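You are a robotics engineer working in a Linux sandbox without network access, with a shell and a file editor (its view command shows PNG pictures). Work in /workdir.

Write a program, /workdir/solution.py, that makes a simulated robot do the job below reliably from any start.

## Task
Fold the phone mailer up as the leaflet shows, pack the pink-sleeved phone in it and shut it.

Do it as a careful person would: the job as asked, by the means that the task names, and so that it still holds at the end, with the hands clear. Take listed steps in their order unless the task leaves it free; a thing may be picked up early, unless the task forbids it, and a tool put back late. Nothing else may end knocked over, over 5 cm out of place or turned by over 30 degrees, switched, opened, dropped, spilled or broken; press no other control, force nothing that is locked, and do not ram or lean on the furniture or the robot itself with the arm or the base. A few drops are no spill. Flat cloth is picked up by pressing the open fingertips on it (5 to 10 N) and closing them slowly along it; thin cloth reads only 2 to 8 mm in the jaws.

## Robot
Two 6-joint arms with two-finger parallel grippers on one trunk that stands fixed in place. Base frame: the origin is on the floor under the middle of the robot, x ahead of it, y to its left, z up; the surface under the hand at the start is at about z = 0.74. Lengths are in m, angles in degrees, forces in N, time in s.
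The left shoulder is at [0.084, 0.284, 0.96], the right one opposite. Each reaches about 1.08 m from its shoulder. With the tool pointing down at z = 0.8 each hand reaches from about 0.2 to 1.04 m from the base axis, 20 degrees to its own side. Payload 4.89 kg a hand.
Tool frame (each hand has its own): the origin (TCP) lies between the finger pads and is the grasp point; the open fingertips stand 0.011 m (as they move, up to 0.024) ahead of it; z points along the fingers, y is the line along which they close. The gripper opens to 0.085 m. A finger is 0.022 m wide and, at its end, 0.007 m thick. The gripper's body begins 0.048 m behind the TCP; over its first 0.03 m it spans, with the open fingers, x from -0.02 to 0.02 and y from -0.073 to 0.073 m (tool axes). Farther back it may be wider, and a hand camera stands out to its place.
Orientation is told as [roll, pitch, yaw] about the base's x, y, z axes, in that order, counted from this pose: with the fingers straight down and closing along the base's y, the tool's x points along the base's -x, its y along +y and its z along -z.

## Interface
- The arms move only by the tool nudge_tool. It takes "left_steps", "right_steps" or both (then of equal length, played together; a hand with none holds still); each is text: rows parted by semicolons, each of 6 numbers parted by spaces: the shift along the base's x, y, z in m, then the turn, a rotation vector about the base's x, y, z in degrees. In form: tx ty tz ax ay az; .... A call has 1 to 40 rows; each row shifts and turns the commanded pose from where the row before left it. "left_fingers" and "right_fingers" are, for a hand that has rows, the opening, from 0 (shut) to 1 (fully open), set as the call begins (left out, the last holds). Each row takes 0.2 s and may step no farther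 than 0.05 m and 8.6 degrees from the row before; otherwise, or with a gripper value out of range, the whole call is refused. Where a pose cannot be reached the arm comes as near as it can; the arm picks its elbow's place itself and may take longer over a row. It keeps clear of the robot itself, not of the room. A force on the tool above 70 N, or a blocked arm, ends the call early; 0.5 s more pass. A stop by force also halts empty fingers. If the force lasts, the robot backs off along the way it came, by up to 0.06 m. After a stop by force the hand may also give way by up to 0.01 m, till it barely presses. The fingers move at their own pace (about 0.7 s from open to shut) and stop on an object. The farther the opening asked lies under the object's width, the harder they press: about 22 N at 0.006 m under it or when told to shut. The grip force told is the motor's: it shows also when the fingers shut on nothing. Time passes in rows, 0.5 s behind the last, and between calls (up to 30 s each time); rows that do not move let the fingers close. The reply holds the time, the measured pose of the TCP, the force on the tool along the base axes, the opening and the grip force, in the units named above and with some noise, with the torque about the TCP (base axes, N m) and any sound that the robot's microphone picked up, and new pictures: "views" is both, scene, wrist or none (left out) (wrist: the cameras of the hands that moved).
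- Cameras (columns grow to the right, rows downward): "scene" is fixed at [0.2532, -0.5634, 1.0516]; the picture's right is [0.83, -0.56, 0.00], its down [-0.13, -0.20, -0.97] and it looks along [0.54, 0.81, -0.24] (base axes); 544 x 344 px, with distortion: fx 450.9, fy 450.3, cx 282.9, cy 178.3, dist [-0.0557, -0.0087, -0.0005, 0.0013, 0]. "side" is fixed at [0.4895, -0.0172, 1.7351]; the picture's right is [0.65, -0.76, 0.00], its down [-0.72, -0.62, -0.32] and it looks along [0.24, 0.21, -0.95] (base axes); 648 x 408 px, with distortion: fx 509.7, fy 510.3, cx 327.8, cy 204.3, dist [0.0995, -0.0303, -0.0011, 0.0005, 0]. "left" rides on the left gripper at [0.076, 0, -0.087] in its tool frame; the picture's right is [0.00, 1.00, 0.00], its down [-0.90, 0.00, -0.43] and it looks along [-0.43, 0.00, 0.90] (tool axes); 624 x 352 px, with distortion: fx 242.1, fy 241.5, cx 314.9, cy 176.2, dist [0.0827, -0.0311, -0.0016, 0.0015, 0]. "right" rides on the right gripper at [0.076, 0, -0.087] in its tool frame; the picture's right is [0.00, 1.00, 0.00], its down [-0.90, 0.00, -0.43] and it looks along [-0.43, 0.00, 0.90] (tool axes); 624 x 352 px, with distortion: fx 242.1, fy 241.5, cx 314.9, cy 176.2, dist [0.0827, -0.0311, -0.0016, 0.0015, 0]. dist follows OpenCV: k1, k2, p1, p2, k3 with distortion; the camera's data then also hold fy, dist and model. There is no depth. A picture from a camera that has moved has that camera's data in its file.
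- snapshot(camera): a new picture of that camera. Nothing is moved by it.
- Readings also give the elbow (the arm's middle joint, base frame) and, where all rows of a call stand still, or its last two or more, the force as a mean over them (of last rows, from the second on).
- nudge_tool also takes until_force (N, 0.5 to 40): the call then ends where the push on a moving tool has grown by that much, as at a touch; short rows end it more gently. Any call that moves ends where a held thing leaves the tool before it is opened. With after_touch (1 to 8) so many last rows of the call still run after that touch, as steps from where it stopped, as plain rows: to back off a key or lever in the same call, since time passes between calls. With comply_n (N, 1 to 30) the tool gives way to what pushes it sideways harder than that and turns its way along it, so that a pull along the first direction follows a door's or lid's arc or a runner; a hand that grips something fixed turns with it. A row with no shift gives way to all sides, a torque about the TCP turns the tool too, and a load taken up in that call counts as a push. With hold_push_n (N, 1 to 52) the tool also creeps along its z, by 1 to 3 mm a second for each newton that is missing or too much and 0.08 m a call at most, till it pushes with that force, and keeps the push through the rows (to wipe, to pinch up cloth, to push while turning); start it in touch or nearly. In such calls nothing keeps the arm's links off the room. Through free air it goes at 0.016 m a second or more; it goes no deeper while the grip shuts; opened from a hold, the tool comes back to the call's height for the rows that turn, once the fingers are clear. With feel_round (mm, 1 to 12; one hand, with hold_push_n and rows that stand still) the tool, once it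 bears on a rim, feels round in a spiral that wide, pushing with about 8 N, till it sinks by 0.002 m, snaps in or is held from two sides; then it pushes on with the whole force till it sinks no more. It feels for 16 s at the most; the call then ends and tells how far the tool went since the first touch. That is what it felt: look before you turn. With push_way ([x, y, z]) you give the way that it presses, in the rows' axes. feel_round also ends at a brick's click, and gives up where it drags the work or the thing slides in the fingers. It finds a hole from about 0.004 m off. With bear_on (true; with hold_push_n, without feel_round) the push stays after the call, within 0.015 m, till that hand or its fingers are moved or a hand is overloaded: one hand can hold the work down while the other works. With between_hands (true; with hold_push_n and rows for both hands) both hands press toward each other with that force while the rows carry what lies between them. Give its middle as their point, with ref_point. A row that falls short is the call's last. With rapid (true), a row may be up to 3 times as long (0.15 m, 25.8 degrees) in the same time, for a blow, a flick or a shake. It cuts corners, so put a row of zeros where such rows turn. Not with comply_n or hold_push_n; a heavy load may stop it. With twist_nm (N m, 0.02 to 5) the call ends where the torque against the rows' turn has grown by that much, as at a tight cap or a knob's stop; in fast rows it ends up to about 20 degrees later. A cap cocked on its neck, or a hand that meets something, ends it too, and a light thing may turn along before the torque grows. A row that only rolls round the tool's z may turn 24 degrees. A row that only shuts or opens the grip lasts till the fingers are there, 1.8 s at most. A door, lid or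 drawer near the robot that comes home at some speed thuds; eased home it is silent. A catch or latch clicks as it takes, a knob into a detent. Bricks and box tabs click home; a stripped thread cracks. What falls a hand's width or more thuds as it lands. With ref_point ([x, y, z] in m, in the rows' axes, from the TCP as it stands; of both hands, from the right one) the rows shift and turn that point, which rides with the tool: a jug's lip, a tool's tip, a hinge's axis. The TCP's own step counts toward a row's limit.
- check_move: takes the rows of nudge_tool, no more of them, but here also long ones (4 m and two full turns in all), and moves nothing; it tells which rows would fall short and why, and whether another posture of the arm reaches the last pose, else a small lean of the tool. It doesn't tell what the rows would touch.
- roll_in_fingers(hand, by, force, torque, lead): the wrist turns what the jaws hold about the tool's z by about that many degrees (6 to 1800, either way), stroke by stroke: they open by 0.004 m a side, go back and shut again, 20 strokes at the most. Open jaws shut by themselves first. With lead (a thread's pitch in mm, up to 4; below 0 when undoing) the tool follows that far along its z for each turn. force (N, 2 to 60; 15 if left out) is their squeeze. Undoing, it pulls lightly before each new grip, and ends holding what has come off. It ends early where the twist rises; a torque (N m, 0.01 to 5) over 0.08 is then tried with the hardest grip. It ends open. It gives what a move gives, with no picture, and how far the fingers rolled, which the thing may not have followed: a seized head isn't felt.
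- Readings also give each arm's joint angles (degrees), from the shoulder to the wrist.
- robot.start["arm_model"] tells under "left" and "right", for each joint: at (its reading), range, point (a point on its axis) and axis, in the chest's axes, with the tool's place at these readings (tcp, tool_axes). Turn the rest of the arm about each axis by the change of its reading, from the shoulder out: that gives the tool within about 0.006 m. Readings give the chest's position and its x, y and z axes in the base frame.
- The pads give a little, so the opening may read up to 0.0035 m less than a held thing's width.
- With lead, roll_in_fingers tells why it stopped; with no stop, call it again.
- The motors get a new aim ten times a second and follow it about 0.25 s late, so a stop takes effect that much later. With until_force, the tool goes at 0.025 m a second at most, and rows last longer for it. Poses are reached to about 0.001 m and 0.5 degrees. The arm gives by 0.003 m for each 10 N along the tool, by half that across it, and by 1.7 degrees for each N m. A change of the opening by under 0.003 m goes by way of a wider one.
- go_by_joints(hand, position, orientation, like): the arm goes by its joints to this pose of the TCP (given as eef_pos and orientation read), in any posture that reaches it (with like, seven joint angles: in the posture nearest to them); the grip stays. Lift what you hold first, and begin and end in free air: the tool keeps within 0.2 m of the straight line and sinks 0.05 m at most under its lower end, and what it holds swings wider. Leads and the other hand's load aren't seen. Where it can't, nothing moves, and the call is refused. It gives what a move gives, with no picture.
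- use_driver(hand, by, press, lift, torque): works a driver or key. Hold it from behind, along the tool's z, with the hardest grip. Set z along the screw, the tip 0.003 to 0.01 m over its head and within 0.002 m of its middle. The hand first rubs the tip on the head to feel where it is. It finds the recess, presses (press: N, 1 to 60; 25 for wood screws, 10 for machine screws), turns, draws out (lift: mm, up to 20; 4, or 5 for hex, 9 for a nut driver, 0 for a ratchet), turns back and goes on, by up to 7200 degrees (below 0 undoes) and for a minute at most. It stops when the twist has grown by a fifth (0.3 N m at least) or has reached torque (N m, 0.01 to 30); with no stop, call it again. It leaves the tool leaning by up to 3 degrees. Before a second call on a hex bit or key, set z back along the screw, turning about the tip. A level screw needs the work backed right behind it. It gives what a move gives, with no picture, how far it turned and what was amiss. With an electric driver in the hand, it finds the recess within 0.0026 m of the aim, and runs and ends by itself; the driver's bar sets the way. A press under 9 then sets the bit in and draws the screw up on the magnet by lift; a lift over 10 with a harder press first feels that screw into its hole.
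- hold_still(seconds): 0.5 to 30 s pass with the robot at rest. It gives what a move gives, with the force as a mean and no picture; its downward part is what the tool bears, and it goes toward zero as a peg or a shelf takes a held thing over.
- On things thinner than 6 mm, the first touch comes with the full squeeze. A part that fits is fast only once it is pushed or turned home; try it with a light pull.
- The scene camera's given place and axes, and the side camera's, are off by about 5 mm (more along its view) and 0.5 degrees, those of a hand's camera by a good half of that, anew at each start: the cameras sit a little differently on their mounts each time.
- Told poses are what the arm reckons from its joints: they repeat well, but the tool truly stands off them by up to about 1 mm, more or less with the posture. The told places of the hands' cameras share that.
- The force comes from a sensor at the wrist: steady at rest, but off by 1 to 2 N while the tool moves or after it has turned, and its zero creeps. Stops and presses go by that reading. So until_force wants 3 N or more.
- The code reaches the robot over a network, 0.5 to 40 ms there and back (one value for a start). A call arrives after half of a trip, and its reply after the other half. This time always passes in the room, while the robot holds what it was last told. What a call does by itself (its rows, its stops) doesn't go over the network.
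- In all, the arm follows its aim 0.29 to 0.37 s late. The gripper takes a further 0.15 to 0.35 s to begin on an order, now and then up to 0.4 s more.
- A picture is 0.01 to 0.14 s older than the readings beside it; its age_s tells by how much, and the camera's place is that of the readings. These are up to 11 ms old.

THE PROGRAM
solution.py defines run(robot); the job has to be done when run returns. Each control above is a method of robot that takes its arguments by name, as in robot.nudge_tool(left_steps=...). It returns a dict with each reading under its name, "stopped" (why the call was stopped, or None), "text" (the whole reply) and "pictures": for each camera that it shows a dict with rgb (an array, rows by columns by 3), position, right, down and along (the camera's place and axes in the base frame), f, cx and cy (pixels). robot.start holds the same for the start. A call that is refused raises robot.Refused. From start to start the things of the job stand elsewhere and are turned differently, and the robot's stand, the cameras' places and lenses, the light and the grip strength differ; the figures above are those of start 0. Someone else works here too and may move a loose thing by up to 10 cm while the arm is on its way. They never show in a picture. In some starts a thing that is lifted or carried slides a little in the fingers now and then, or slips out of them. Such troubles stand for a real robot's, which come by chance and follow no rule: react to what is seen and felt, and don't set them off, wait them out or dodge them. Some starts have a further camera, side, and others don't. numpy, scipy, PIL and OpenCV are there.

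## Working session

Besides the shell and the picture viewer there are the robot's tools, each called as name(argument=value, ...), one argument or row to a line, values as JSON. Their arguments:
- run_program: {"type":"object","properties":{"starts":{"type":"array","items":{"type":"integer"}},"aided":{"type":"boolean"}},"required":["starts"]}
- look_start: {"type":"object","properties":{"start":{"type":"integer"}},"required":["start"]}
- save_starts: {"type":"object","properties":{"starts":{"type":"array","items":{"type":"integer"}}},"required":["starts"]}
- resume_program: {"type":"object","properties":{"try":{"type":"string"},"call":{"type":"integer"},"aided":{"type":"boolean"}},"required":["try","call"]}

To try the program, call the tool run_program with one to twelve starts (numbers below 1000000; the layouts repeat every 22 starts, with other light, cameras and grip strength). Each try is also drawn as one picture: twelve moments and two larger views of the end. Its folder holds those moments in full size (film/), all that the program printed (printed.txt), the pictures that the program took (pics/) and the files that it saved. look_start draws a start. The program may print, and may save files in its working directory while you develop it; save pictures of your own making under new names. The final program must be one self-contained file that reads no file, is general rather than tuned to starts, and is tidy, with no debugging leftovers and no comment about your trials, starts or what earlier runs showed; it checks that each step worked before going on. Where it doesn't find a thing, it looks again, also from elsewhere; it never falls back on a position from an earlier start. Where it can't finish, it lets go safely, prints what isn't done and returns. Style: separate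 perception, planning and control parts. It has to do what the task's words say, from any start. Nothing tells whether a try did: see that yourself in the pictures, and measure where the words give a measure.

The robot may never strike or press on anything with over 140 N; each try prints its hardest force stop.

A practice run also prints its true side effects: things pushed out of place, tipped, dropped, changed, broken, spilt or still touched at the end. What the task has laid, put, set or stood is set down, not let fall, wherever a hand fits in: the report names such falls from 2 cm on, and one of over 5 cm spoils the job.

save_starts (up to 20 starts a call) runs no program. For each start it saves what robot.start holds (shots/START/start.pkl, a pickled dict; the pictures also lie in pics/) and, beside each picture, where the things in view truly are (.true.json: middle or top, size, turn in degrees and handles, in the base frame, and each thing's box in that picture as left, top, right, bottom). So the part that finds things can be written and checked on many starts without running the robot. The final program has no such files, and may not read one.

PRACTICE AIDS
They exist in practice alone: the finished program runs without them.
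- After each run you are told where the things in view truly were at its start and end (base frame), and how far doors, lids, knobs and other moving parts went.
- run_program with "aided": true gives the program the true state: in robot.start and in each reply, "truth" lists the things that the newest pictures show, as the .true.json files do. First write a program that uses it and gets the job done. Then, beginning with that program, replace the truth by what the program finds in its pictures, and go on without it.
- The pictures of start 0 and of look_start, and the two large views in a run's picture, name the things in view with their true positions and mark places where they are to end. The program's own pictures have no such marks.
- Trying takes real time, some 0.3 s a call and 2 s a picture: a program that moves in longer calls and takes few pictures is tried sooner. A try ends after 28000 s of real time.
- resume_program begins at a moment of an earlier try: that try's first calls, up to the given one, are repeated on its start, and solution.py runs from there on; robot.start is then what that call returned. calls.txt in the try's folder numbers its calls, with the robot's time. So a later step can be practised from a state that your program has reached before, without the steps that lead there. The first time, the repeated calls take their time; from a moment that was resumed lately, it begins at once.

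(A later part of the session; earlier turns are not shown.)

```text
truly, at the end (base frame, m): phone mailer middle [0.682, 0.034, 0.741], turned -91.0 degrees; pink-sleeved phone middle [0.681, 0.035, 0.753], turned 179.0 degrees; phone mailer inside top [0.686, 0.034, 0.743], turned -91.0 degrees; phone mailer left front ear middle [0.65, 0.135, 0.767], turned to 89.5 degrees (shut 90.0, open 0.0); phone mailer left wall top middle [0.684, 0.135, 0.795], turned to 87.3 degrees (shut 90.0, open 0.0); phone mailer tuck flap middle [0.626, 0.035, 0.772], turned to 91.4 degrees (shut 90.0, open 0.0); phone mailer front wall middle [0.623, 0.035, 0.768], turned to 88.3 degrees (shut 90.0, open 0.0); phone mailer left lid wing middle [0.682, 0.123, 0.776], turned to 100.9 degrees (shut 90.0, open 0.0); phone mailer right front ear middle [0.647, -0.065, 0.767], turned to 89.5 degrees (shut 90.0, open 0.0); phone mailer left outer wall middle [0.684, 0.138, 0.768], turned to 89.5 degrees (shut 90.0, open 0.0); phone mailer left inner wall middle [0.684, 0.131, 0.769], turned to 92.0 degrees (shut 90.0, open 0.0); phone mailer right wall top middle [0.681, -0.066, 0.795], turned to 88.4 degrees (shut 90.0, open 0.0); phone mailer lid middle [0.682, 0.034, 0.795], turned to 88.0 degrees (shut 90.0, open 0.0); phone mailer right lid wing middle [0.679, -0.054, 0.776], turned to 100.5 degrees (shut 90.0, open 0.0); phone mailer right outer wall middle [0.681, -0.069, 0.768], turned to 89.5 degrees (shut 90.0, open 0.0); phone mailer right inner wall middle [0.681, -0.062, 0.769], turned to 90.9 degrees (shut 90.0, open 0.0)
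truly, parts that move: phone mailer right wall top turns from 90 (shut) to 0 (open) degrees: 0 at the start, 0 to 98.7 on the way, 88.4 at the end; phone mailer right outer wall turns from 90 (shut) to 0 (open) degrees: -0 at the start, -0 to 90.8 on the way, 89.5 at the end; phone mailer right inner wall turns from 90 (shut) to 0 (open) degrees: 0 at the start, 0 to 99.3 on the way, 90.9 at the end; phone mailer right front ear turns from 90 (shut) to 0 (open) degrees: -0 at the start, -41.4 to 159.9 on the way, 89.5 at the end; phone mailer right back ear turns from 90 (shut) to 0 (open) degrees: 0 at the start, -53.6 to 163.2 on the way, 89.5 at the end; phone mailer front wall turns from 90 (shut) to 0 (open) degrees: 0 at the start, -0.6 to 149.8 on the way, 88.3 at the end; phone mailer back wall turns from 90 (shut) to 0 (open) degrees: -0 at the start, -0 to 153.1 on the way, 91.4 at the end; phone mailer right lid wing turns from 90 (shut) to 0 (open) degrees: 0 at the start, -0.1 to 172 on the way, 100.5 at the end
The phone is packed and the mailer is shut.

start 665: the program ran to its end; ended at 857 s after 421 calls; force stops 0; side effects: none; picture: runs/068_start665/film.png
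truly, at the start (base frame, m): phone mailer middle [0.752, 0.131, 0.741], turned -71.0 degrees; pink-sleeved phone middle [0.857, 0.428, 0.75], turned 55.0 degrees; phone mailer inside top [0.756, 0.133, 0.743], turned -71.0 degrees; phone mailer right front ear middle [0.714, -0.015, 0.741], turned to -0.0 degrees (shut 90.0, open 0.0); phone mailer left inner wall middle [0.69, 0.31, 0.741], turned to 0.0 degrees (shut 90.0, open 0.0); phone mailer right inner wall middle [0.815, -0.047, 0.741], turned to 0.0 degrees (shut 90.0, open 0.0); phone mailer right wall top middle [0.805, -0.02, 0.741], turned to 0.0 degrees (shut 90.0, open 0.0); phone mailer left wall top middle [0.699, 0.282, 0.741], turned to 0.0 degrees (shut 90.0, open 0.0); phone mailer left front ear middle [0.631, 0.222, 0.741], turned to -0.0 degrees (shut 90.0, open 0.0); phone mailer right outer wall middle [0.795, 0.009, 0.741], turned to -0.0 degrees (shut 90.0, open 0.0); phone mailer left outer wall middle [0.709, 0.254, 0.741], turned to -0.0 degrees (shut 90.0, open 0.0); phone mailer front wall middle [0.672, 0.103, 0.741], turned to 0.0 degrees (shut 90.0, open 0.0); phone mailer left back ear middle [0.79, 0.278, 0.741], turned to 0.0 degrees (shut 90.0, open 0.0); phone mailer right back ear middle [0.873, 0.04, 0.741], turned to 0.0 degrees (shut 90.0, open 0.0); phone mailer left lid wing middle [0.877, 0.293, 0.741], turned to 0.0 degrees (shut 90.0, open 0.0); phone mailer back wall middle [0.833, 0.16, 0.741], turned to -0.0 degrees (shut 90.0, open 0.0)
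truly, at the end (base frame, m): phone mailer middle [0.676, 0.044, 0.741], turned -91.0 degrees; pink-sleeved phone middle [0.674, 0.049, 0.753], turned -1.0 degrees; phone mailer inside top [0.68, 0.044, 0.743], turned -91.0 degrees; phone mailer left front ear middle [0.645, 0.144, 0.767], turned to 89.5 degrees (shut 90.0, open 0.0); phone mailer left wall top middle [0.679, 0.144, 0.795], turned to 89.2 degrees (shut 90.0, open 0.0); phone mailer tuck flap middle [0.62, 0.045, 0.771], turned to 90.8 degrees (shut 90.0, open 0.0); phone mailer front wall middle [0.617, 0.045, 0.768], turned to 88.9 degrees (shut 90.0, open 0.0); phone mailer left lid wing middle [0.677, 0.132, 0.775], turned to 100.3 degrees (shut 90.0, open 0.0); phone mailer left outer wall middle [0.679, 0.147, 0.768], turned to 89.5 degrees (shut 90.0, open 0.0); phone mailer left inner wall middle [0.679, 0.14, 0.769], turned to 90.0 degrees (shut 90.0, open 0.0); phone mailer right front ear middle [0.641, -0.056, 0.767], turned to 89.5 degrees (shut 90.0, open 0.0); phone mailer right wall top middle [0.674, -0.057, 0.795], turned to 87.6 degrees (shut 90.0, open 0.0); phone mailer lid middle [0.677, 0.044, 0.794], turned to 88.8 degrees (shut 90.0, open 0.0); phone mailer left back ear middle [0.711, 0.143, 0.766], turned to 89.8 degrees (shut 90.0, open 0.0); phone mailer right lid wing middle [0.673, -0.045, 0.775], turned to 100.2 degrees (shut 90.0, open 0.0); phone mailer right outer wall middle [0.674, -0.06, 0.768], turned to 89.5 degrees (shut 90.0, open 0.0)
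truly, parts that move: phone mailer right front ear turns from 90 (shut) to 0 (open) degrees: -0 at the start, -41.2 to 158.3 on the way, 89.5 at the end; phone mailer left inner wall turns from 90 (shut) to 0 (open) degrees: 0 at the start, 0 to 108.7 on the way, 90 at the end; phone mailer right inner wall turns from 90 (shut) to 0 (open) degrees: 0 at the start, 0 to 109.3 on the way, 91.6 at the end; phone mailer right wall top turns from 90 (shut) to 0 (open) degrees: 0 at the start, 0 to 98.6 on the way, 87.6 at the end; phone mailer left wall top turns from 90 (shut) to 0 (open) degrees: 0 at the start, -0.7 to 98.7 on the way, 89.2 at the end; phone mailer left front ear turns from 90 (shut) to 0 (open) degrees: -0 at the start, -41.2 to 160.1 on the way, 89.5 at the end; phone mailer right outer wall turns from 90 (shut) to 0 (open) degrees: -0 at the start, -0.1 to 90.9 on the way, 89.5 at the end; phone mailer left outer wall turns from 90 (shut) to 0 (open) degrees: -0 at the start, -0.1 to 90.7 on the way, 89.5 at the end
The phone is packed and the mailer is shut.

start 672: the program ran to its end; ended at 869 s after 414 calls; force stops 0; side effects: none; picture: runs/068_start672/film.png
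truly, at the start (base frame, m): phone mailer middle [0.742, 0.014, 0.741], turned -109.0 degrees; pink-sleeved phone middle [0.818, 0.293, 0.75], turned -158.0 degrees; phone mailer inside top [0.746, 0.012, 0.743], turned -109.0 degrees; phone mailer right front ear middle [0.621, -0.077, 0.741], turned to -0.0 degrees (shut 90.0, open 0.0); phone mailer right inner wall middle [0.679, -0.165, 0.741], turned to 0.0 degrees (shut 90.0, open 0.0); phone mailer right wall top middle [0.689, -0.137, 0.741], turned to 0.0 degrees (shut 90.0, open 0.0); phone mailer right outer wall middle [0.699, -0.109, 0.741], turned to -0.0 degrees (shut 90.0, open 0.0); phone mailer front wall middle [0.661, 0.042, 0.741], turned to 0.0 degrees (shut 90.0, open 0.0); phone mailer right back ear middle [0.78, -0.133, 0.741], turned to 0.0 degrees (shut 90.0, open 0.0); phone mailer left front ear middle [0.704, 0.16, 0.741], turned to -0.0 degrees (shut 90.0, open 0.0)
truly, at the end (base frame, m): phone mailer middle [0.667, -0.023, 0.741], turned -92.0 degrees; pink-sleeved phone middle [0.665, -0.029, 0.753], turned 177.0 degrees; phone mailer inside top [0.671, -0.023, 0.743], turned -92.0 degrees; phone mailer right front ear middle [0.629, -0.122, 0.768], turned to 89.5 degrees (shut 90.0, open 0.0); phone mailer right wall top middle [0.663, -0.123, 0.795], turned to 87.4 degrees (shut 90.0, open 0.0); phone mailer right lid wing middle [0.662, -0.112, 0.775], turned to 100.4 degrees (shut 90.0, open 0.0); phone mailer left front ear middle [0.637, 0.078, 0.768], turned to 89.5 degrees (shut 90.0, open 0.0); phone mailer right outer wall middle [0.663, -0.127, 0.768], turned to 89.5 degrees (shut 90.0, open 0.0); phone mailer front wall middle [0.607, -0.021, 0.768], turned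 to 86.8 degrees (shut 90.0, open 0.0); phone mailer right inner wall middle [0.663, -0.12, 0.769], turned to 91.8 degrees (shut 90.0, open 0.0); phone mailer tuck flap middle [0.611, -0.021, 0.77], turned to 90.1 degrees (shut 90.0, open 0.0); phone mailer left wall top middle [0.671, 0.077, 0.795], turned to 86.6 degrees (shut 90.0, open 0.0); phone mailer left lid wing middle [0.669, 0.065, 0.775], turned to 100.4 degrees (shut 90.0, open 0.0); phone mailer lid middle [0.667, -0.023, 0.794], turned to 89.2 degrees (shut 90.0, open 0.0); phone mailer left outer wall middle [0.671, 0.08, 0.768], turned to 89.5 degrees (shut 90.0, open 0.0); phone mailer left inner wall middle [0.671, 0.073, 0.769], turned to 92.6 degrees (shut 90.0, open 0.0)
truly, parts that move: phone mailer right front ear turns from 90 (shut) to 0 (open) degrees: -0 at the start, -32.7 to 161.7 on the way, 89.5 at the end; phone mailer right inner wall turns from 90 (shut) to 0 (open) degrees: 0 at the start, 0 to 109.4 on the way, 91.8 at the end; phone mailer right wall top turns from 90 (shut) to 0 (open) degrees: 0 at the start, -0.4 to 98.2 on the way, 87.4 at the end; phone mailer right outer wall turns from 90 (shut) to 0 (open) degrees: -0 at the start, -0.1 to 90.8 on the way, 89.5 at the end; phone mailer front wall turns from 90 (shut) to 0 (open) degrees: 0 at the start, 0 to 147.8 on the way, 86.8 at the end; phone mailer right back ear turns from 90 (shut) to 0 (open) degrees: 0 at the start, -50 to 162.3 on the way, 89.5 at the end; phone mailer left front ear turns from 90 (shut) to 0 (open) degrees: -0 at the start, -32.7 to 161.4 on the way, 89.5 at the end; phone mailer back wall turns from 90 (shut) to 0 (open) degrees: -0 at the start, -0 to 153.4 on the way, 91.4 at the end
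The phone is packed and the mailer is shut.

start 673: the program ran to its end; ended at 848 s after 406 calls; force stops 0; side effects: none; picture: runs/068_start673/film.png
truly, at the start (base frame, m): phone mailer middle [0.731, -0.047, 0.741], turned -76.0 degrees; pink-sleeved phone middle [0.792, 0.327, 0.75], turned 166.0 degrees; phone mailer inside top [0.735, -0.046, 0.743], turned -76.0 degrees; phone mailer left inner wall middle [0.684, 0.137, 0.741], turned to 0.0 degrees (shut 90.0, open 0.0); phone mailer left wall top middle [0.692, 0.108, 0.741], turned to 0.0 degrees (shut 90.0, open 0.0); phone mailer left back ear middle [0.782, 0.096, 0.741], turned to 0.0 degrees (shut 90.0, open 0.0); phone mailer front wall middle [0.648, -0.068, 0.741], turned to 0.0 degrees (shut 90.0, open 0.0); phone mailer left outer wall middle [0.699, 0.079, 0.741], turned to -0.0 degrees (shut 90.0, open 0.0); phone mailer right front ear middle [0.68, -0.189, 0.741], turned to -0.0 degrees (shut 90.0, open 0.0); phone mailer left lid wing middle [0.869, 0.103, 0.741], turned to 0.0 degrees (shut 90.0, open 0.0); phone mailer left front ear middle [0.618, 0.055, 0.741], turned to -0.0 degrees (shut 90.0, open 0.0); phone mailer right outer wall middle [0.763, -0.173, 0.741], turned to -0.0 degrees (shut 90.0, open 0.0); green cloth middle [1.065, 0.338, 0.757], its own corners [[1.07, 0.446, 0.741], [1.106, 0.323, 0.748], [1.057, 0.285, 0.783], [0.986, 0.421, 0.741]], 35% lying open; phone mailer right wall top middle [0.77, -0.202, 0.741], turned to 0.0 degrees (shut 90.0, open 0.0); phone mailer right inner wall middle [0.777, -0.23, 0.741], turned to 0.0 degrees (shut 90.0, open 0.0); phone mailer back wall middle [0.814, -0.026, 0.741], turned to -0.0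 degrees (shut 90.0, open 0.0)
truly, at the end (base frame, m): phone mailer middle [0.657, -0.058, 0.741], turned -84.0 degrees; pink-sleeved phone middle [0.654, -0.06, 0.753], turned -174.0 degrees; phone mailer inside top [0.661, -0.058, 0.743], turned -84.0 degrees; phone mailer right front ear middle [0.633, -0.161, 0.768], turned to 89.5 degrees (shut 90.0, open 0.0); phone mailer front wall middle [0.597, -0.064, 0.768], turned to 87.1 degrees (shut 90.0, open 0.0); phone mailer tuck flap middle [0.601, -0.064, 0.77], turned to 90.4 degrees (shut 90.0, open 0.0); phone mailer right wall top middle [0.667, -0.158, 0.795], turned to 88.8 degrees (shut 90.0, open 0.0); phone mailer right lid wing middle [0.665, -0.146, 0.775], turned to 100.4 degrees (shut 90.0, open 0.0); phone mailer right outer wall middle [0.667, -0.161, 0.768], turned to 89.5 degrees (shut 90.0, open 0.0); phone mailer right inner wall middle [0.667, -0.154, 0.769], turned to 90.4 degrees (shut 90.0, open 0.0); phone mailer left front ear middle [0.613, 0.038, 0.768], turned to 89.7 degrees (shut 90.0, open 0.0); phone mailer lid middle [0.657, -0.058, 0.794], turned to 89.0 degrees (shut 90.0, open 0.0); phone mailer left wall top middle [0.647, 0.042, 0.795], turned to 88.1 degrees (shut 90.0, open 0.0); phone mailer left outer wall middle [0.647, 0.045, 0.768], turned to 89.5 degrees (shut 90.0, open 0.0); phone mailer left lid wing middle [0.647, 0.03, 0.775], turned to 100.4 degrees (shut 90.0, open 0.0); phone mailer left inner wall middle [0.647, 0.038, 0.769], turned to 91.1 degrees (shut 90.0, open 0.0)
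truly, parts that move: phone mailer left inner wall turns from 90 (shut) to 0 (open) degrees: 0 at the start, 0 to 104.7 on the way, 91.1 at the end; phone mailer left wall top turns from 90 (shut) to 0 (open) degrees: 0 at the start, -0.1 to 98.7 on the way, 88.1 at the end; phone mailer left back ear turns from 90 (shut) to 0 (open) degrees: 0 at the start, -50.4 to 161.9 on the way, 89.9 at the end; phone mailer front wall turns from 90 (shut) to 0 (open) degrees: 0 at the start, 0 to 148.7 on the way, 87.1 at the end; phone mailer left outer wall turns from 90 (shut) to 0 (open) degrees: -0 at the start, -0 to 90.8 on the way, 89.5 at the end; phone mailer right front ear turns from 90 (shut) to 0 (open) degrees: -0 at the start, -36.6 to 160.2 on the way, 89.5 at the end; phone mailer left lid wing turns from 90 (shut) to 0 (open) degrees: 0 at the start, 0 to 172 on the way, 100.4 at the end; phone mailer left front ear turns from 90 (shut) to 0 (open) degrees: -0 at the start, -36.6 to 162.9 on the way, 89.7 at the end
The phone is packed and the mailer is shut.

start 675: the program ran to its end; ended at 808 s after 391 calls; force stops 0; side effects: none; picture: runs/068_start675/film.png
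truly, at the start (base frame, m): phone mailer middle [0.722, -0.026, 0.741], turned -77.0 degrees; pink-sleeved phone middle [0.868, 0.244, 0.75], turned -118.0 degrees; phone mailer inside top [0.726, -0.025, 0.743], turned -77.0 degrees; phone mailer right front ear middle [0.669, -0.168, 0.741], turned to -0.0 degrees (shut 90.0, open 0.0); phone mailer front wall middle [0.639, -0.045, 0.741], turned to 0.0 degrees (shut 90.0, open 0.0); phone mailer right outer wall middle [0.752, -0.152, 0.741], turned to -0.0 degrees (shut 90.0, open 0.0); phone mailer right wall top middle [0.759, -0.181, 0.741], turned to 0.0 degrees (shut 90.0, open 0.0); phone mailer right inner wall middle [0.766, -0.21, 0.741], turned to 0.0 degrees (shut 90.0, open 0.0); phone mailer left inner wall middle [0.678, 0.158, 0.741], turned to 0.0 degrees (shut 90.0, open 0.0); phone mailer left front ear middle [0.611, 0.077, 0.741], turned to -0.0 degrees (shut 90.0, open 0.0); phone mailer left wall top middle [0.685, 0.13, 0.741], turned to 0.0 degrees (shut 90.0, open 0.0); phone mailer left outer wall middle [0.692, 0.101, 0.741], turned to -0.0 degrees (shut 90.0, open 0.0); phone mailer right back ear middle [0.833, -0.129, 0.741], turned to 0.0 degrees (shut 90.0, open 0.0); phone mailer back wall middle [0.805, -0.006, 0.741], turned to -0.0 degrees (shut 90.0, open 0.0); phone mailer left back ear middle [0.775, 0.116, 0.741], turned to 0.0 degrees (shut 90.0, open 0.0)
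truly, at the end (base frame, m): phone mailer middle [0.678, -0.036, 0.741], turned -92.0 degrees; pink-sleeved phone middle [0.674, -0.039, 0.753], turned 178.0 degrees; phone mailer inside top [0.682, -0.036, 0.743], turned -92.0 degrees; phone mailer right front ear middle [0.641, -0.134, 0.767], turned to 90.0 degrees (shut 90.0, open 0.0); phone mailer right wall top middle [0.675, -0.136, 0.795], turned to 87.3 degrees (shut 90.0, open 0.0); phone mailer tuck flap middle [0.621, -0.034, 0.771], turned to 90.7 degrees (shut 90.0, open 0.0); phone mailer right lid wing middle [0.674, -0.124, 0.775], turned to 100.4 degrees (shut 90.0, open 0.0); phone mailer front wall middle [0.618, -0.034, 0.768], turned to 88.5 degrees (shut 90.0, open 0.0); phone mailer right outer wall middle [0.674, -0.139, 0.768], turned to 89.5 degrees (shut 90.0, open 0.0); phone mailer right inner wall middle [0.675, -0.132, 0.769], turned to 91.9 degrees (shut 90.0, open 0.0); phone mailer left front ear middle [0.647, 0.066, 0.767], turned to 89.5 degrees (shut 90.0, open 0.0); phone mailer left wall top middle [0.681, 0.065, 0.795], turned to 87.3 degrees (shut 90.0, open 0.0); phone mailer lid middle [0.678, -0.036, 0.794], turned to 88.8 degrees (shut 90.0, open 0.0); phone mailer right back ear middle [0.707, -0.136, 0.766], turned to 90.1 degrees (shut 90.0, open 0.0); phone mailer left lid wing middle [0.679, 0.053, 0.775], turned to 100.6 degrees (shut 90.0, open 0.0); phone mailer left outer wall middle [0.681, 0.068, 0.768], turned to 89.5 degrees (shut 90.0, open 0.0)
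truly, parts that move: phone mailer right front ear turns from 90 (shut) to 0 (open) degrees: -0 at the start, -40.9 to 161.6 on the way, 90 at the end; phone mailer front wall turns from 90 (shut) to 0 (open) degrees: 0 at the start, 0 to 149.7 on the way, 88.5 at the end; phone mailer right outer wall turns from 90 (shut) to 0 (open) degrees: -0 at the start, -0 to 90.8 on the way, 89.5 at the end; phone mailer right wall top turns from 90 (shut) to 0 (open) degrees: 0 at the start, 0 to 99 on the way, 87.3 at the end; phone mailer right inner wall turns from 90 (shut) to 0 (open) degrees: 0 at the start, 0 to 109.2 on the way, 91.9 at the end; phone mailer left inner wall turns from 90 (shut) to 0 (open) degrees: 0 at the start, 0 to 109.5 on the way, 91.9 at the end; phone mailer left front ear turns from 90 (shut) to 0 (open) degrees: -0 at the start, -40.9 to 161.4 on the way, 89.5 at the end; phone mailer left wall top turns from 90 (shut) to 0 (open) degrees: 0 at the start, -0.3 to 98.4 on the way, 87.3 at the end
The phone is packed and the mailer is shut.

start 676: the program ran to its end; ended at 916 s after 437 calls; force stops 0; side effects: none; picture: runs/068_start676/film.png
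truly, at the start (base frame, m): phone mailer middle [0.765, -0.033, 0.741], turned -116.0 degrees; pink-sleeved phone middle [0.781, 0.383, 0.75], turned -30.0 degrees; phone mailer inside top [0.768, -0.034, 0.743], turned -116.0 degrees; phone mailer right inner wall middle [0.681, -0.202, 0.741], turned to 0.0 degrees (shut 90.0, open 0.0); phone mailer right wall top middle [0.694, -0.176, 0.741], turned to 0.0 degrees (shut 90.0, open 0.0); phone mailer right back ear middle [0.785, -0.183, 0.741], turned to 0.0 degrees (shut 90.0, open 0.0); phone mailer right outer wall middle [0.707, -0.149, 0.741], turned to -0.0 degrees (shut 90.0, open 0.0); phone mailer right lid wing middle [0.869, -0.208, 0.741], turned to 0.0 degrees (shut 90.0, open 0.0); phone mailer right front ear middle [0.634, -0.108, 0.741], turned to -0.0 degrees (shut 90.0, open 0.0); phone mailer back wall middle [0.842, -0.07, 0.741], turned to -0.0 degrees (shut 90.0, open 0.0); phone mailer lid middle [0.917, -0.107, 0.741], turned to -0.0 degrees (shut 90.0, open 0.0); phone mailer left front ear middle [0.745, 0.117, 0.741], turned to -0.0 degrees (shut 90.0, open 0.0); phone mailer front wall middle [0.688, 0.005, 0.741], turned to 0.0 degrees (shut 90.0, open 0.0); phone mailer tuck flap middle [0.989, -0.143, 0.741], turned to -0.0 degrees (shut 90.0, open 0.0); phone mailer left inner wall middle [0.848, 0.137, 0.741], turned to 0.0 degrees (shut 90.0, open 0.0); phone mailer left wall top middle [0.835, 0.111, 0.741], turned to 0.0 degrees (shut 90.0, open 0.0)
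truly, at the end (base frame, m): phone mailer middle [0.684, 0.041, 0.741], turned -90.0 degrees; pink-sleeved phone middle [0.681, 0.05, 0.753], turned 0.0 degrees; phone mailer inside top [0.688, 0.041, 0.743], turned -90.0 degrees; phone mailer left front ear middle [0.65, 0.141, 0.768], turned to 90.0 degrees (shut 90.0, open 0.0); phone mailer left wall top middle [0.685, 0.142, 0.795], turned to 89.0 degrees (shut 90.0, open 0.0); phone mailer front wall middle [0.624, 0.042, 0.768], turned to 87.3 degrees (shut 90.0, open 0.0); phone mailer tuck flap middle [0.628, 0.042, 0.771], turned to 90.7 degrees (shut 90.0, open 0.0); phone mailer left lid wing middle [0.683, 0.13, 0.775], turned to 100.6 degrees (shut 90.0, open 0.0); phone mailer left outer wall middle [0.685, 0.145, 0.768], turned to 89.5 degrees (shut 90.0, open 0.0); phone mailer left inner wall middle [0.685, 0.138, 0.769], turned to 90.2 degrees (shut 90.0, open 0.0); phone mailer right front ear middle [0.65, -0.059, 0.768], turned to 89.5 degrees (shut 90.0, open 0.0); phone mailer right wall top middle [0.684, -0.059, 0.795], turned to 87.6 degrees (shut 90.0, open 0.0); phone mailer lid middle [0.685, 0.041, 0.794], turned to 88.6 degrees (shut 90.0, open 0.0); phone mailer left back ear middle [0.717, 0.141, 0.766], turned to 90.0 degrees (shut 90.0, open 0.0); phone mailer right lid wing middle [0.683, -0.047, 0.775], turned to 100.5 degrees (shut 90.0, open 0.0); phone mailer right outer wall middle [0.684, -0.062, 0.768], turned to 89.5 degrees (shut 90.0, open 0.0)
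truly, parts that move: phone mailer right inner wall turns from 90 (shut) to 0 (open) degrees: 0 at the start, 0 to 108.6 on the way, 91.6 at the end; phone mailer right wall top turns from 90 (shut) to 0 (open) degrees: 0 at the start, 0 to 99.1 on the way, 87.6 at the end; phone mailer right back ear turns from 90 (shut) to 0 (open) degrees: 0 at the start, -53.8 to 161.9 on the way, 89.5 at the end; phone mailer right outer wall turns from 90 (shut) to 0 (open) degrees: -0 at the start, -0 to 90.8 on the way, 89.5 at the end; phone mailer right lid wing turns from 90 (shut) to 0 (open) degrees: 0 at the start, -0.2 to 172 on the way, 100.5 at the end; phone mailer right front ear turns from 90 (shut) to 0 (open) degrees: -0 at the start, -34.7 to 161.3 on the way, 89.5 at the end; phone mailer back wall turns from 90 (shut) to 0 (open) degrees: -0 at the start, -0 to 153.2 on the way, 91.4 at the end; phone mailer lid turns from 90 (shut) to 0 (open) degrees: -0 at the start, -48 to 88.7 on the way, 88.6 at the end
The phone is packed and the mailer is shut.

start 677: the program ran to its end; ended at 859 s after 402 calls; force stops 0; side effects: none; picture: runs/068_start677/film.png
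truly, at the start (base frame, m): phone mailer middle [0.719, 0.006, 0.741], turned -80.0 degrees; pink-sleeved phone middle [0.782, 0.346, 0.75], turned 81.0 degrees; phone mailer inside top [0.723, 0.007, 0.743], turned -80.0 degrees; phone mailer left inner wall middle [0.686, 0.193, 0.741], turned to 0.0 degrees (shut 90.0, open 0.0); phone mailer left wall top middle [0.691, 0.164, 0.741], turned to 0.0 degrees (shut 90.0, open 0.0); phone mailer right front ear middle [0.659, -0.132, 0.741], turned to -0.0 degrees (shut 90.0, open 0.0); phone mailer left outer wall middle [0.696, 0.134, 0.741], turned to -0.0 degrees (shut 90.0, open 0.0); phone mailer front wall middle [0.635, -0.009, 0.741], turned to 0.0 degrees (shut 90.0, open 0.0); phone mailer left front ear middle [0.614, 0.115, 0.741], turned to -0.0 degrees (shut 90.0, open 0.0); phone mailer left back ear middle [0.78, 0.145, 0.741], turned to 0.0 degrees (shut 90.0, open 0.0); phone mailer right outer wall middle [0.742, -0.122, 0.741], turned to -0.0 degrees (shut 90.0, open 0.0); phone mailer right wall top middle [0.747, -0.151, 0.741], turned to 0.0 degrees (shut 90.0, open 0.0); phone mailer right inner wall middle [0.753, -0.18, 0.741], turned to 0.0 degrees (shut 90.0, open 0.0); phone mailer left lid wing middle [0.868, 0.146, 0.741], turned to 0.0 degrees (shut 90.0, open 0.0); phone mailer right back ear middle [0.824, -0.103, 0.741], turned to 0.0 degrees (shut 90.0, open 0.0); phone mailer back wall middle [0.804, 0.021, 0.741], turned to -0.0 degrees (shut 90.0, open 0.0)
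truly, at the end (base frame, m): phone mailer middle [0.671, 0.032, 0.741], turned -90.0 degrees; pink-sleeved phone middle [0.669, 0.041, 0.753], turned 0.0 degrees; phone mailer inside top [0.675, 0.032, 0.743], turned -90.0 degrees; phone mailer left front ear middle [0.636, 0.132, 0.767], turned to 89.9 degrees (shut 90.0, open 0.0); phone mailer left wall top middle [0.67, 0.132, 0.795], turned to 88.2 degrees (shut 90.0, open 0.0); phone mailer tuck flap middle [0.614, 0.031, 0.772], turned to 91.3 degrees (shut 90.0, open 0.0); phone mailer front wall middle [0.611, 0.031, 0.768], turned to 89.0 degrees (shut 90.0, open 0.0); phone mailer left lid wing middle [0.668, 0.12, 0.776], turned to 100.5 degrees (shut 90.0, open 0.0); phone mailer left outer wall middle [0.67, 0.135, 0.768], turned to 89.5 degrees (shut 90.0, open 0.0); phone mailer left inner wall middle [0.67, 0.128, 0.769], turned to 91.0 degrees (shut 90.0, open 0.0); phone mailer right front ear middle [0.638, -0.068, 0.767], turned to 89.5 degrees (shut 90.0, open 0.0); phone mailer right wall top middle [0.671, -0.068, 0.795], turned to 86.0 degrees (shut 90.0, open 0.0); phone mailer lid middle [0.671, 0.032, 0.795], turned to 88.2 degrees (shut 90.0, open 0.0); phone mailer right lid wing middle [0.67, -0.057, 0.776], turned to 100.7 degrees (shut 90.0, open 0.0); phone mailer right outer wall middle [0.671, -0.072, 0.768], turned to 89.5 degrees (shut 90.0, open 0.0); phone mailer left back ear middle [0.702, 0.132, 0.766], turned to 90.1 degrees (shut 90.0, open 0.0)
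truly, parts that move: phone mailer left inner wall turns from 90 (shut) to 0 (open) degrees: 0 at the start, 0 to 105.8 on the way, 91 at the end; phone mailer left wall top turns from 90 (shut) to 0 (open) degrees: 0 at the start, -0.5 to 99.1 on the way, 88.2 at the end; phone mailer right front ear turns from 90 (shut) to 0 (open) degrees: -0 at the start, -41.7 to 162.5 on the way, 89.5 at the end; phone mailer left outer wall turns from 90 (shut) to 0 (open) degrees: -0 at the start, -0.1 to 90.8 on the way, 89.5 at the end; phone mailer front wall turns from 90 (shut) to 0 (open) degrees: 0 at the start, 0 to 149.9 on the way, 89 at the end; phone mailer left front ear turns from 90 (shut) to 0 (open) degrees: -0 at the start, -41.7 to 158.7 on the way, 89.9 at the end; phone mailer left back ear turns from 90 (shut) to 0 (open) degrees: 0 at the start, -49.7 to 163.6 on the way, 90.1 at the end; phone mailer right outer wall turns from 90 (shut) to 0 (open) degrees: -0 at the start, -0.1 to 91.1 on the way, 89.5 at the end
The phone is packed and the mailer is shut.
```

```bash
cd /workdir; python3 - <<'P'
from PIL import Image, ImageDraw
import glob
ds=sorted(glob.glob('runs/068_*'))
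t=Image.new('RGB',(3*416,4*235))
for i,d in enumerate(ds):
    m=Image.open(sorted(glob.glob(d+'/pics/*.png'))[-1]).resize((416,235)); ImageDraw.Draw(m).text((4,4),d[-3:],fill='red'); t.paste(m,(i%3*416,i//3*235))
t.save('tmp/ends068.png')
P
ls runs/068_start674/pics | grep png | tr '\n' ' '; echo; grep -c . runs/068_start674/calls.txt; sed -n '40,330p' runs/068_start674/calls.txt | awk '{printf "%s", substr($4,1,1)} $4=="snapshot"{printf "(%s@%d) ", $1,$2}'; echo;  sed -n '40,330p' runs/068_start660/calls.txt | awk '{printf "%s", substr($4,1,1)} $4=="snapshot"{printf "(%s@%d) ", $1,$2}'
```

```text
000_left.png 000_right.png 000_scene.png 000_side.png 001_left.png 002_right.png 003_scene.png 008_left.png 012_left.png 027_left.png 042_left.png 047_right.png 050_right.png 054_right.png 058_right.png 070_left.png 074_left.png 077_left.png 081_left.png 092_left.png 102_left.png 130_left.png 140_left.png 166_left.png 175_left.png 204_right.png 214_right.png 268_right.png 278_right.png 325_left.png 334_left.png 399_right.png 408_right.png 440_left.png 445_left.png 447_left.png 457_right.png 461_right.png 470_right.png 492_right.png 
445
s(40@74) nns(43@78) nns(46@83) nnnnnnnnns(56@98) nns(59@102) nns(62@105) nns(65@111) nnnnnnnns(74@124) nnnnnnnns(83@135) nnnnnnnnnnnnnnhnnnnnnns(106@200) nnnnnnnns(115@211) nnnnnnnnnnnnnnnhnnnnnnns(139@268) nnnnnnns(147@278) nnnhnnnnhnnnnnnnnnnnnnnns(172@352) nnnnnnnns(181@364) nnnhnnnnhnnnnnnnnnnnnnnnnnnnnnnnnnnnnnnnnnnnnnnnns(231@474) nnnnnnnns(240@485) nnnnnnnnnnnnnnnhnnnnnnnnnnnnnnnnnnnhnnnnnnns(284@576) nnnnnnnns(293@589) nnnnnnnnnnnnnnnhnnnnnnnnnnnnnnnnnnnnh
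nnnnns(45@86) nnnnnnnnnns(56@106) nnns(60@112) nns(63@115) nns(66@119) nns(69@124) nnnnnnnns(78@138) nns(81@142) nns(84@145) nns(87@151) nnnnnnnns(96@164) nnnnnnnns(105@176) nnnnnnnnnnnnnnhnnnnnnns(128@241) nnnnnnnns(137@252) nnnnnnnnnnnnnhnnnnnnns(159@308) nnnnnnnns(168@319) nnnhnnnnhnnnnnnnnnnnnnnns(193@389) nnnnnnnns(202@401) nnnhnnnnhnnnnnnnnnnnnnnnnnnnnnnnhnnnnnnnnnnnnnnnnnnnnnhnnnnnnns(265@555) nnnnnnnns(274@568) nnnnnnnnnnnnnnnhnnnnnnnnnnnnnnnnnnnnhnnnnnnnnnnnnnhnnnnn
```

View /workdir/tmp/ends068.png

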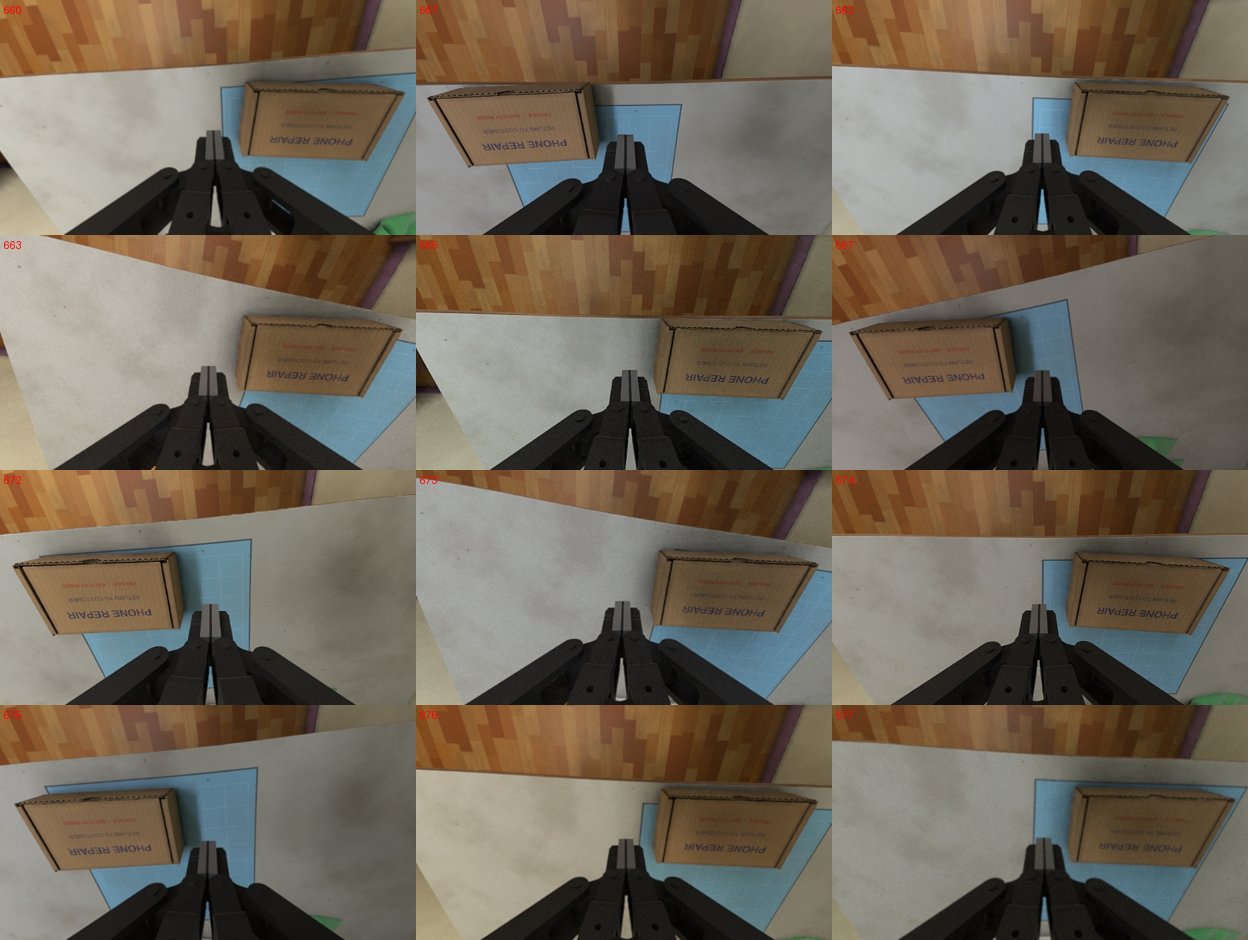

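```bash
cd /workdir; python3 - <<'P'
from PIL import Image
ims=[Image.open('runs/068_start674/pics/'+f) for f in ['204_right.png','214_right.png','268_right.png','278_right.png']]
W,H=ims[0].size
t=Image.new('RGB',(2*W,2*H))
for i,m in enumerate(ims): t.paste(m,(i%2*W,i//2*H))
t.save('tmp/a.png')
P
grep -l "losing the edge" runs/*/printed.txt; sed -n '200,232p' runs/068_start674/calls.txt | awk '{printf "%s %s %s | ", $1,$2,substr($4,1,1)}'; echo;  sed -n '240,256p' runs/068_start674/calls.txt | awk '{printf "%s %s %s | ", $1,$2,substr($4,1,1)}'
```

```text
runs/042_start24/printed.txt
runs/042_start25/printed.txt
runs/068_start674/printed.txt
200 426.8 n | 201 428.6 n | 202 429.9 n | 203 431.1 n | 204 432.0 n | 205 432.8 n | 206 434.7 n | 207 435.5 n | 208 437.2 n | 209 439.0 n | 210 440.3 n | 211 441.5 n | 212 442.4 n | 213 444.2 n | 214 445.3 n | 215 446.9 n | 216 448.8 n | 217 450.1 n | 218 451.3 n | 219 452.1 n | 220 454.0 n | 221 455.0 n | 222 458.3 n | 223 461.2 n | 224 462.7 n | 225 464.5 n | 226 466.9 n | 227 469.2 n | 228 471.9 n | 229 472.9 n | 230 474.0 n | 231 474.0 s | 232 476.7 n | 
240 485.4 s | 241 489.7 n | 242 491.5 n | 243 492.8 n | 244 494.0 n | 245 494.9 n | 246 496.7 n | 247 497.8 n | 248 499.0 n | 249 500.3 n | 250 501.3 n | 251 504.8 n | 252 507.7 n | 253 509.8 n | 254 512.4 n | 255 514.1 n | 256 522.6 h | 
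```

View /workdir/tmp/a.png

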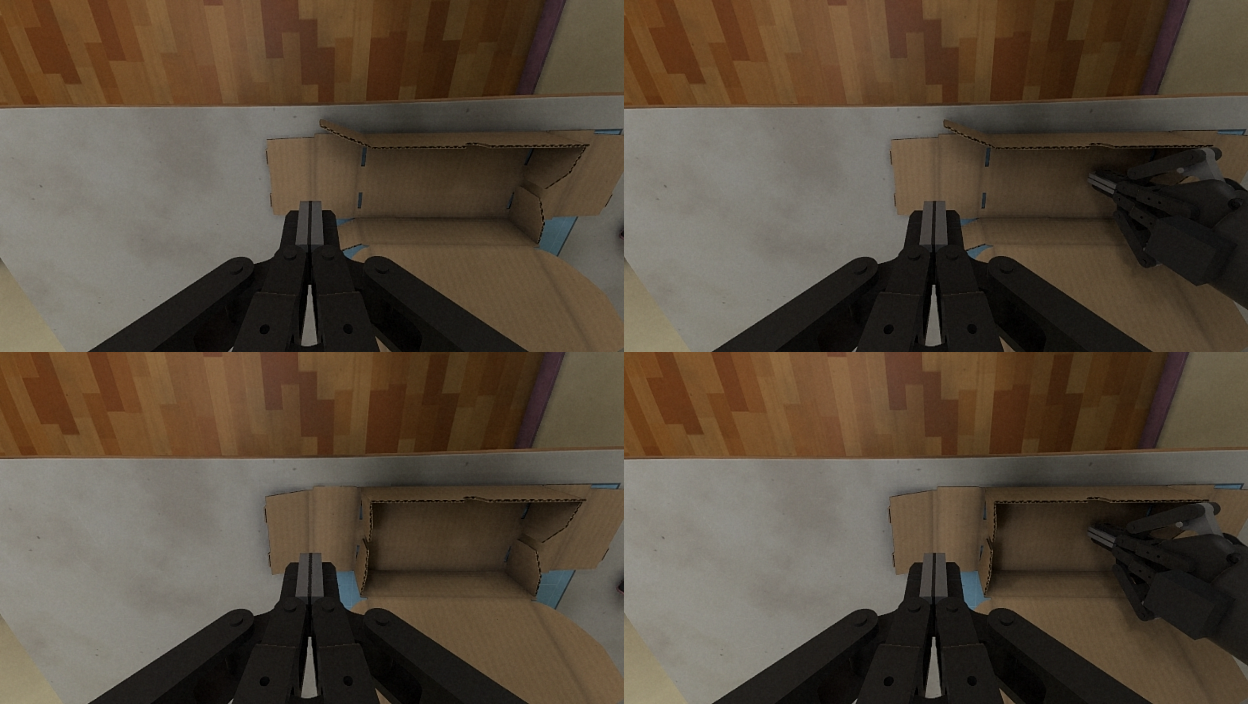

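run_program(
  starts=[443,454,664,666,668,669,670,671,678,679,680,681],
)

```text
start 443: the program ran to its end; ended at 802 s after 398 calls; force stops 0; side effects: none; picture: runs/069_start443/film.png
truly, at the start (base frame, m): phone mailer middle [0.745, -0.055, 0.741], turned -77.0 degrees; pink-sleeved phone middle [0.694, 0.408, 0.75], turned 115.0 degrees; phone mailer inside top [0.749, -0.054, 0.743], turned -77.0 degrees; phone mailer right front ear middle [0.691, -0.197, 0.741], turned to -0.0 degrees (shut 90.0, open 0.0); phone mailer right outer wall middle [0.774, -0.182, 0.741], turned to -0.0 degrees (shut 90.0, open 0.0); phone mailer right wall top middle [0.781, -0.211, 0.741], turned to 0.0 degrees (shut 90.0, open 0.0); phone mailer right inner wall middle [0.788, -0.239, 0.741], turned to 0.0 degrees (shut 90.0, open 0.0); phone mailer front wall middle [0.662, -0.074, 0.741], turned to 0.0 degrees (shut 90.0, open 0.0); phone mailer right back ear middle [0.855, -0.159, 0.741], turned to 0.0 degrees (shut 90.0, open 0.0); phone mailer back wall middle [0.829, -0.036, 0.741], turned to -0.0 degrees (shut 90.0, open 0.0); phone mailer left front ear middle [0.635, 0.049, 0.741], turned to -0.0 degrees (shut 90.0, open 0.0); phone mailer right lid wing middle [0.937, -0.125, 0.741], turned to 0.0 degrees (shut 90.0, open 0.0); phone mailer left outer wall middle [0.716, 0.072, 0.741], turned to -0.0 degrees (shut 90.0, open 0.0); phone mailer left inner wall middle [0.703, 0.129, 0.741], turned to 0.0 degrees (shut 90.0, open 0.0); phone mailer lid middle [0.91, -0.017, 0.741], turned to -0.0 degrees (shut 90.0, open 0.0); phone mailer left wall top middle [0.709, 0.101, 0.741], turned to 0.0 degrees (shut 90.0, open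 0.0)
truly, at the end (base frame, m): phone mailer middle [0.654, -0.053, 0.741], turned -88.0 degrees; pink-sleeved phone middle [0.651, -0.059, 0.753], turned -178.0 degrees; phone mailer inside top [0.658, -0.053, 0.743], turned -88.0 degrees; phone mailer right front ear middle [0.623, -0.154, 0.768], turned to 89.9 degrees (shut 90.0, open 0.0); phone mailer right wall top middle [0.657, -0.154, 0.795], turned to 87.9 degrees (shut 90.0, open 0.0); phone mailer tuck flap middle [0.598, -0.055, 0.772], turned to 91.1 degrees (shut 90.0, open 0.0); phone mailer front wall middle [0.594, -0.055, 0.768], turned to 87.2 degrees (shut 90.0, open 0.0); phone mailer right lid wing middle [0.655, -0.142, 0.776], turned to 100.3 degrees (shut 90.0, open 0.0); phone mailer right outer wall middle [0.657, -0.157, 0.768], turned to 89.5 degrees (shut 90.0, open 0.0); phone mailer right inner wall middle [0.657, -0.15, 0.769], turned to 91.3 degrees (shut 90.0, open 0.0); phone mailer left front ear middle [0.617, 0.046, 0.768], turned to 89.5 degrees (shut 90.0, open 0.0); phone mailer lid middle [0.655, -0.053, 0.795], turned to 88.1 degrees (shut 90.0, open 0.0); phone mailer left wall top middle [0.652, 0.047, 0.795], turned to 87.3 degrees (shut 90.0, open 0.0); phone mailer right back ear middle [0.689, -0.152, 0.766], turned to 90.1 degrees (shut 90.0, open 0.0); phone mailer left lid wing middle [0.65, 0.035, 0.776], turned to 101.0 degrees (shut 90.0, open 0.0); phone mailer left outer wall middle [0.652, 0.05, 0.768], turned to 89.5 degrees (shut 90.0, open 0.0)
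truly, parts that move: phone mailer right front ear turns from 90 (shut) to 0 (open) degrees: -0 at the start, -38.6 to 160.2 on the way, 89.9 at the end; phone mailer right outer wall turns from 90 (shut) to 0 (open) degrees: -0 at the start, -0.1 to 90.8 on the way, 89.5 at the end; phone mailer right wall top turns from 90 (shut) to 0 (open) degrees: 0 at the start, -0.4 to 98.6 on the way, 87.9 at the end; phone mailer right inner wall turns from 90 (shut) to 0 (open) degrees: 0 at the start, 0 to 106.3 on the way, 91.3 at the end; phone mailer front wall turns from 90 (shut) to 0 (open) degrees: 0 at the start, 0 to 149.1 on the way, 87.2 at the end; phone mailer right back ear turns from 90 (shut) to 0 (open) degrees: 0 at the start, -50.8 to 163.1 on the way, 90.1 at the end; phone mailer back wall turns from 90 (shut) to 0 (open) degrees: -0 at the start, -0 to 153.6 on the way, 91.4 at the end; phone mailer left front ear turns from 90 (shut) to 0 (open) degrees: -0 at the start, -38.6 to 162.2 on the way, 89.5 at the end
The phone is packed and the mailer is shut.

start 454: the program ran to its end; ended at 820 s after 401 calls; force stops 0; side effects: none; picture: runs/069_start454/film.png
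truly, at the start (base frame, m): phone mailer middle [0.738, 0.037, 0.741], turned -88.0 degrees; pink-sleeved phone middle [0.75, 0.34, 0.75], turned 159.0 degrees; phone mailer inside top [0.742, 0.038, 0.743], turned -88.0 degrees; phone mailer right front ear middle [0.658, -0.091, 0.741], turned to -0.0 degrees (shut 90.0, open 0.0); phone mailer left front ear middle [0.649, 0.16, 0.741], turned to -0.0 degrees (shut 90.0, open 0.0); phone mailer left inner wall middle [0.731, 0.227, 0.741], turned to 0.0 degrees (shut 90.0, open 0.0); phone mailer right inner wall middle [0.744, -0.152, 0.741], turned to 0.0 degrees (shut 90.0, open 0.0); phone mailer right wall top middle [0.743, -0.122, 0.741], turned to 0.0 degrees (shut 90.0, open 0.0); phone mailer right outer wall middle [0.742, -0.092, 0.741], turned to -0.0 degrees (shut 90.0, open 0.0); phone mailer left wall top middle [0.732, 0.197, 0.741], turned to 0.0 degrees (shut 90.0, open 0.0); phone mailer front wall middle [0.652, 0.034, 0.741], turned to 0.0 degrees (shut 90.0, open 0.0); phone mailer left outer wall middle [0.733, 0.167, 0.741], turned to -0.0 degrees (shut 90.0, open 0.0); phone mailer right back ear middle [0.826, -0.085, 0.741], turned to 0.0 degrees (shut 90.0, open 0.0); phone mailer left back ear middle [0.817, 0.166, 0.741], turned to 0.0 degrees (shut 90.0, open 0.0); phone mailer back wall middle [0.823, 0.041, 0.741], turned to -0.0 degrees (shut 90.0, open 0.0)
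truly, at the end (base frame, m): phone mailer middle [0.658, 0.014, 0.741], turned -93.0 degrees; pink-sleeved phone middle [0.654, 0.015, 0.753], turned 176.0 degrees; phone mailer inside top [0.662, 0.014, 0.743], turned -93.0 degrees; phone mailer left front ear middle [0.629, 0.116, 0.767], turned to 89.6 degrees (shut 90.0, open 0.0); phone mailer right front ear middle [0.619, -0.084, 0.767], turned to 89.5 degrees (shut 90.0, open 0.0); phone mailer left wall top middle [0.663, 0.114, 0.795], turned to 88.6 degrees (shut 90.0, open 0.0); phone mailer right wall top middle [0.653, -0.086, 0.795], turned to 87.9 degrees (shut 90.0, open 0.0); phone mailer tuck flap middle [0.601, 0.017, 0.771], turned to 90.7 degrees (shut 90.0, open 0.0); phone mailer front wall middle [0.598, 0.017, 0.768], turned to 88.9 degrees (shut 90.0, open 0.0); phone mailer left lid wing middle [0.661, 0.103, 0.775], turned to 100.5 degrees (shut 90.0, open 0.0); phone mailer left outer wall middle [0.663, 0.118, 0.768], turned to 89.5 degrees (shut 90.0, open 0.0); phone mailer left inner wall middle [0.663, 0.11, 0.769], turned to 90.7 degrees (shut 90.0, open 0.0); phone mailer right lid wing middle [0.652, -0.074, 0.775], turned to 100.8 degrees (shut 90.0, open 0.0); phone mailer right outer wall middle [0.653, -0.089, 0.768], turned to 89.5 degrees (shut 90.0, open 0.0); phone mailer right inner wall middle [0.653, -0.082, 0.769], turned to 91.3 degrees (shut 90.0, open 0.0); phone mailer lid middle [0.658, 0.014, 0.794], turned to 88.8 degrees (shut 90.0, open 0.0)
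truly, parts that move: phone mailer right front ear turns from 90 (shut) to 0 (open) degrees: -0 at the start, -46.1 to 162.5 on the way, 89.5 at the end; phone mailer left front ear turns from 90 (shut) to 0 (open) degrees: -0 at the start, -46.1 to 160 on the way, 89.6 at the end; phone mailer left inner wall turns from 90 (shut) to 0 (open) degrees: 0 at the start, 0 to 109.1 on the way, 90.7 at the end; phone mailer right inner wall turns from 90 (shut) to 0 (open) degrees: 0 at the start, 0 to 102.2 on the way, 91.3 at the end; phone mailer right wall top turns from 90 (shut) to 0 (open) degrees: 0 at the start, -0.4 to 98.1 on the way, 87.9 at the end; phone mailer right outer wall turns from 90 (shut) to 0 (open) degrees: -0 at the start, -0.1 to 91 on the way, 89.5 at the end; phone mailer left wall top turns from 90 (shut) to 0 (open) degrees: 0 at the start, -0.6 to 98.3 on the way, 88.6 at the end; phone mailer front wall turns from 90 (shut) to 0 (open) degrees: 0 at the start, 0 to 151 on the way, 88.9 at the end
The phone is packed and the mailer is shut.

start 664: the program ran to its end; ended at 936 s after 421 calls; force stops 0; side effects: none; picture: runs/069_start664/film.png
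truly, at the start (base frame, m): phone mailer middle [0.607, 0.386, 0.741], turned -50.0 degrees; pink-sleeved phone middle [0.325, 0.658, 0.75], turned -106.0 degrees; phone mailer inside top [0.61, 0.388, 0.743], turned -50.0 degrees; phone mailer right front ear middle [0.625, 0.235, 0.741], turned to -0.0 degrees (shut 90.0, open 0.0); phone mailer right inner wall middle [0.73, 0.242, 0.741], turned to 0.0 degrees (shut 90.0, open 0.0); phone mailer right wall top middle [0.711, 0.264, 0.741], turned to 0.0 degrees (shut 90.0, open 0.0); phone mailer right outer wall middle [0.692, 0.287, 0.741], turned to -0.0 degrees (shut 90.0, open 0.0); phone mailer front wall middle [0.542, 0.33, 0.741], turned to 0.0 degrees (shut 90.0, open 0.0); phone mailer right back ear middle [0.753, 0.345, 0.741], turned to 0.0 degrees (shut 90.0, open 0.0)
truly, at the end (base frame, m): phone mailer middle [0.623, 0.366, 0.741], turned 63.0 degrees; pink-sleeved phone middle [0.626, 0.371, 0.753], turned -26.0 degrees; phone mailer inside top [0.619, 0.367, 0.743], turned 63.0 degrees; phone mailer back wall middle [0.571, 0.392, 0.768], turned to 91.4 degrees (shut 90.0, open 0.0); phone mailer left wall top middle [0.578, 0.276, 0.795], turned to 89.8 degrees (shut 90.0, open 0.0); phone mailer lid middle [0.623, 0.366, 0.794], turned to 88.6 degrees (shut 90.0, open 0.0); phone mailer left back ear middle [0.549, 0.291, 0.766], turned to 89.8 degrees (shut 90.0, open 0.0); phone mailer left lid wing middle [0.584, 0.286, 0.776], turned to 100.5 degrees (shut 90.0, open 0.0); phone mailer left inner wall middle [0.58, 0.28, 0.769], turned to 89.5 degrees (shut 90.0, open 0.0); phone mailer left outer wall middle [0.576, 0.273, 0.768], turned to 89.5 degrees (shut 90.0, open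 0.0); phone mailer left front ear middle [0.608, 0.261, 0.767], turned to 89.7 degrees (shut 90.0, open 0.0); phone mailer right wall top middle [0.668, 0.455, 0.795], turned to 88.7 degrees (shut 90.0, open 0.0); phone mailer right back ear middle [0.639, 0.47, 0.766], turned to 89.5 degrees (shut 90.0, open 0.0); phone mailer right lid wing middle [0.664, 0.444, 0.776], turned to 100.3 degrees (shut 90.0, open 0.0); phone mailer tuck flap middle [0.673, 0.34, 0.771], turned to 91.0 degrees (shut 90.0, open 0.0); phone mailer right inner wall middle [0.666, 0.452, 0.769], turned to 90.5 degrees (shut 90.0, open 0.0)
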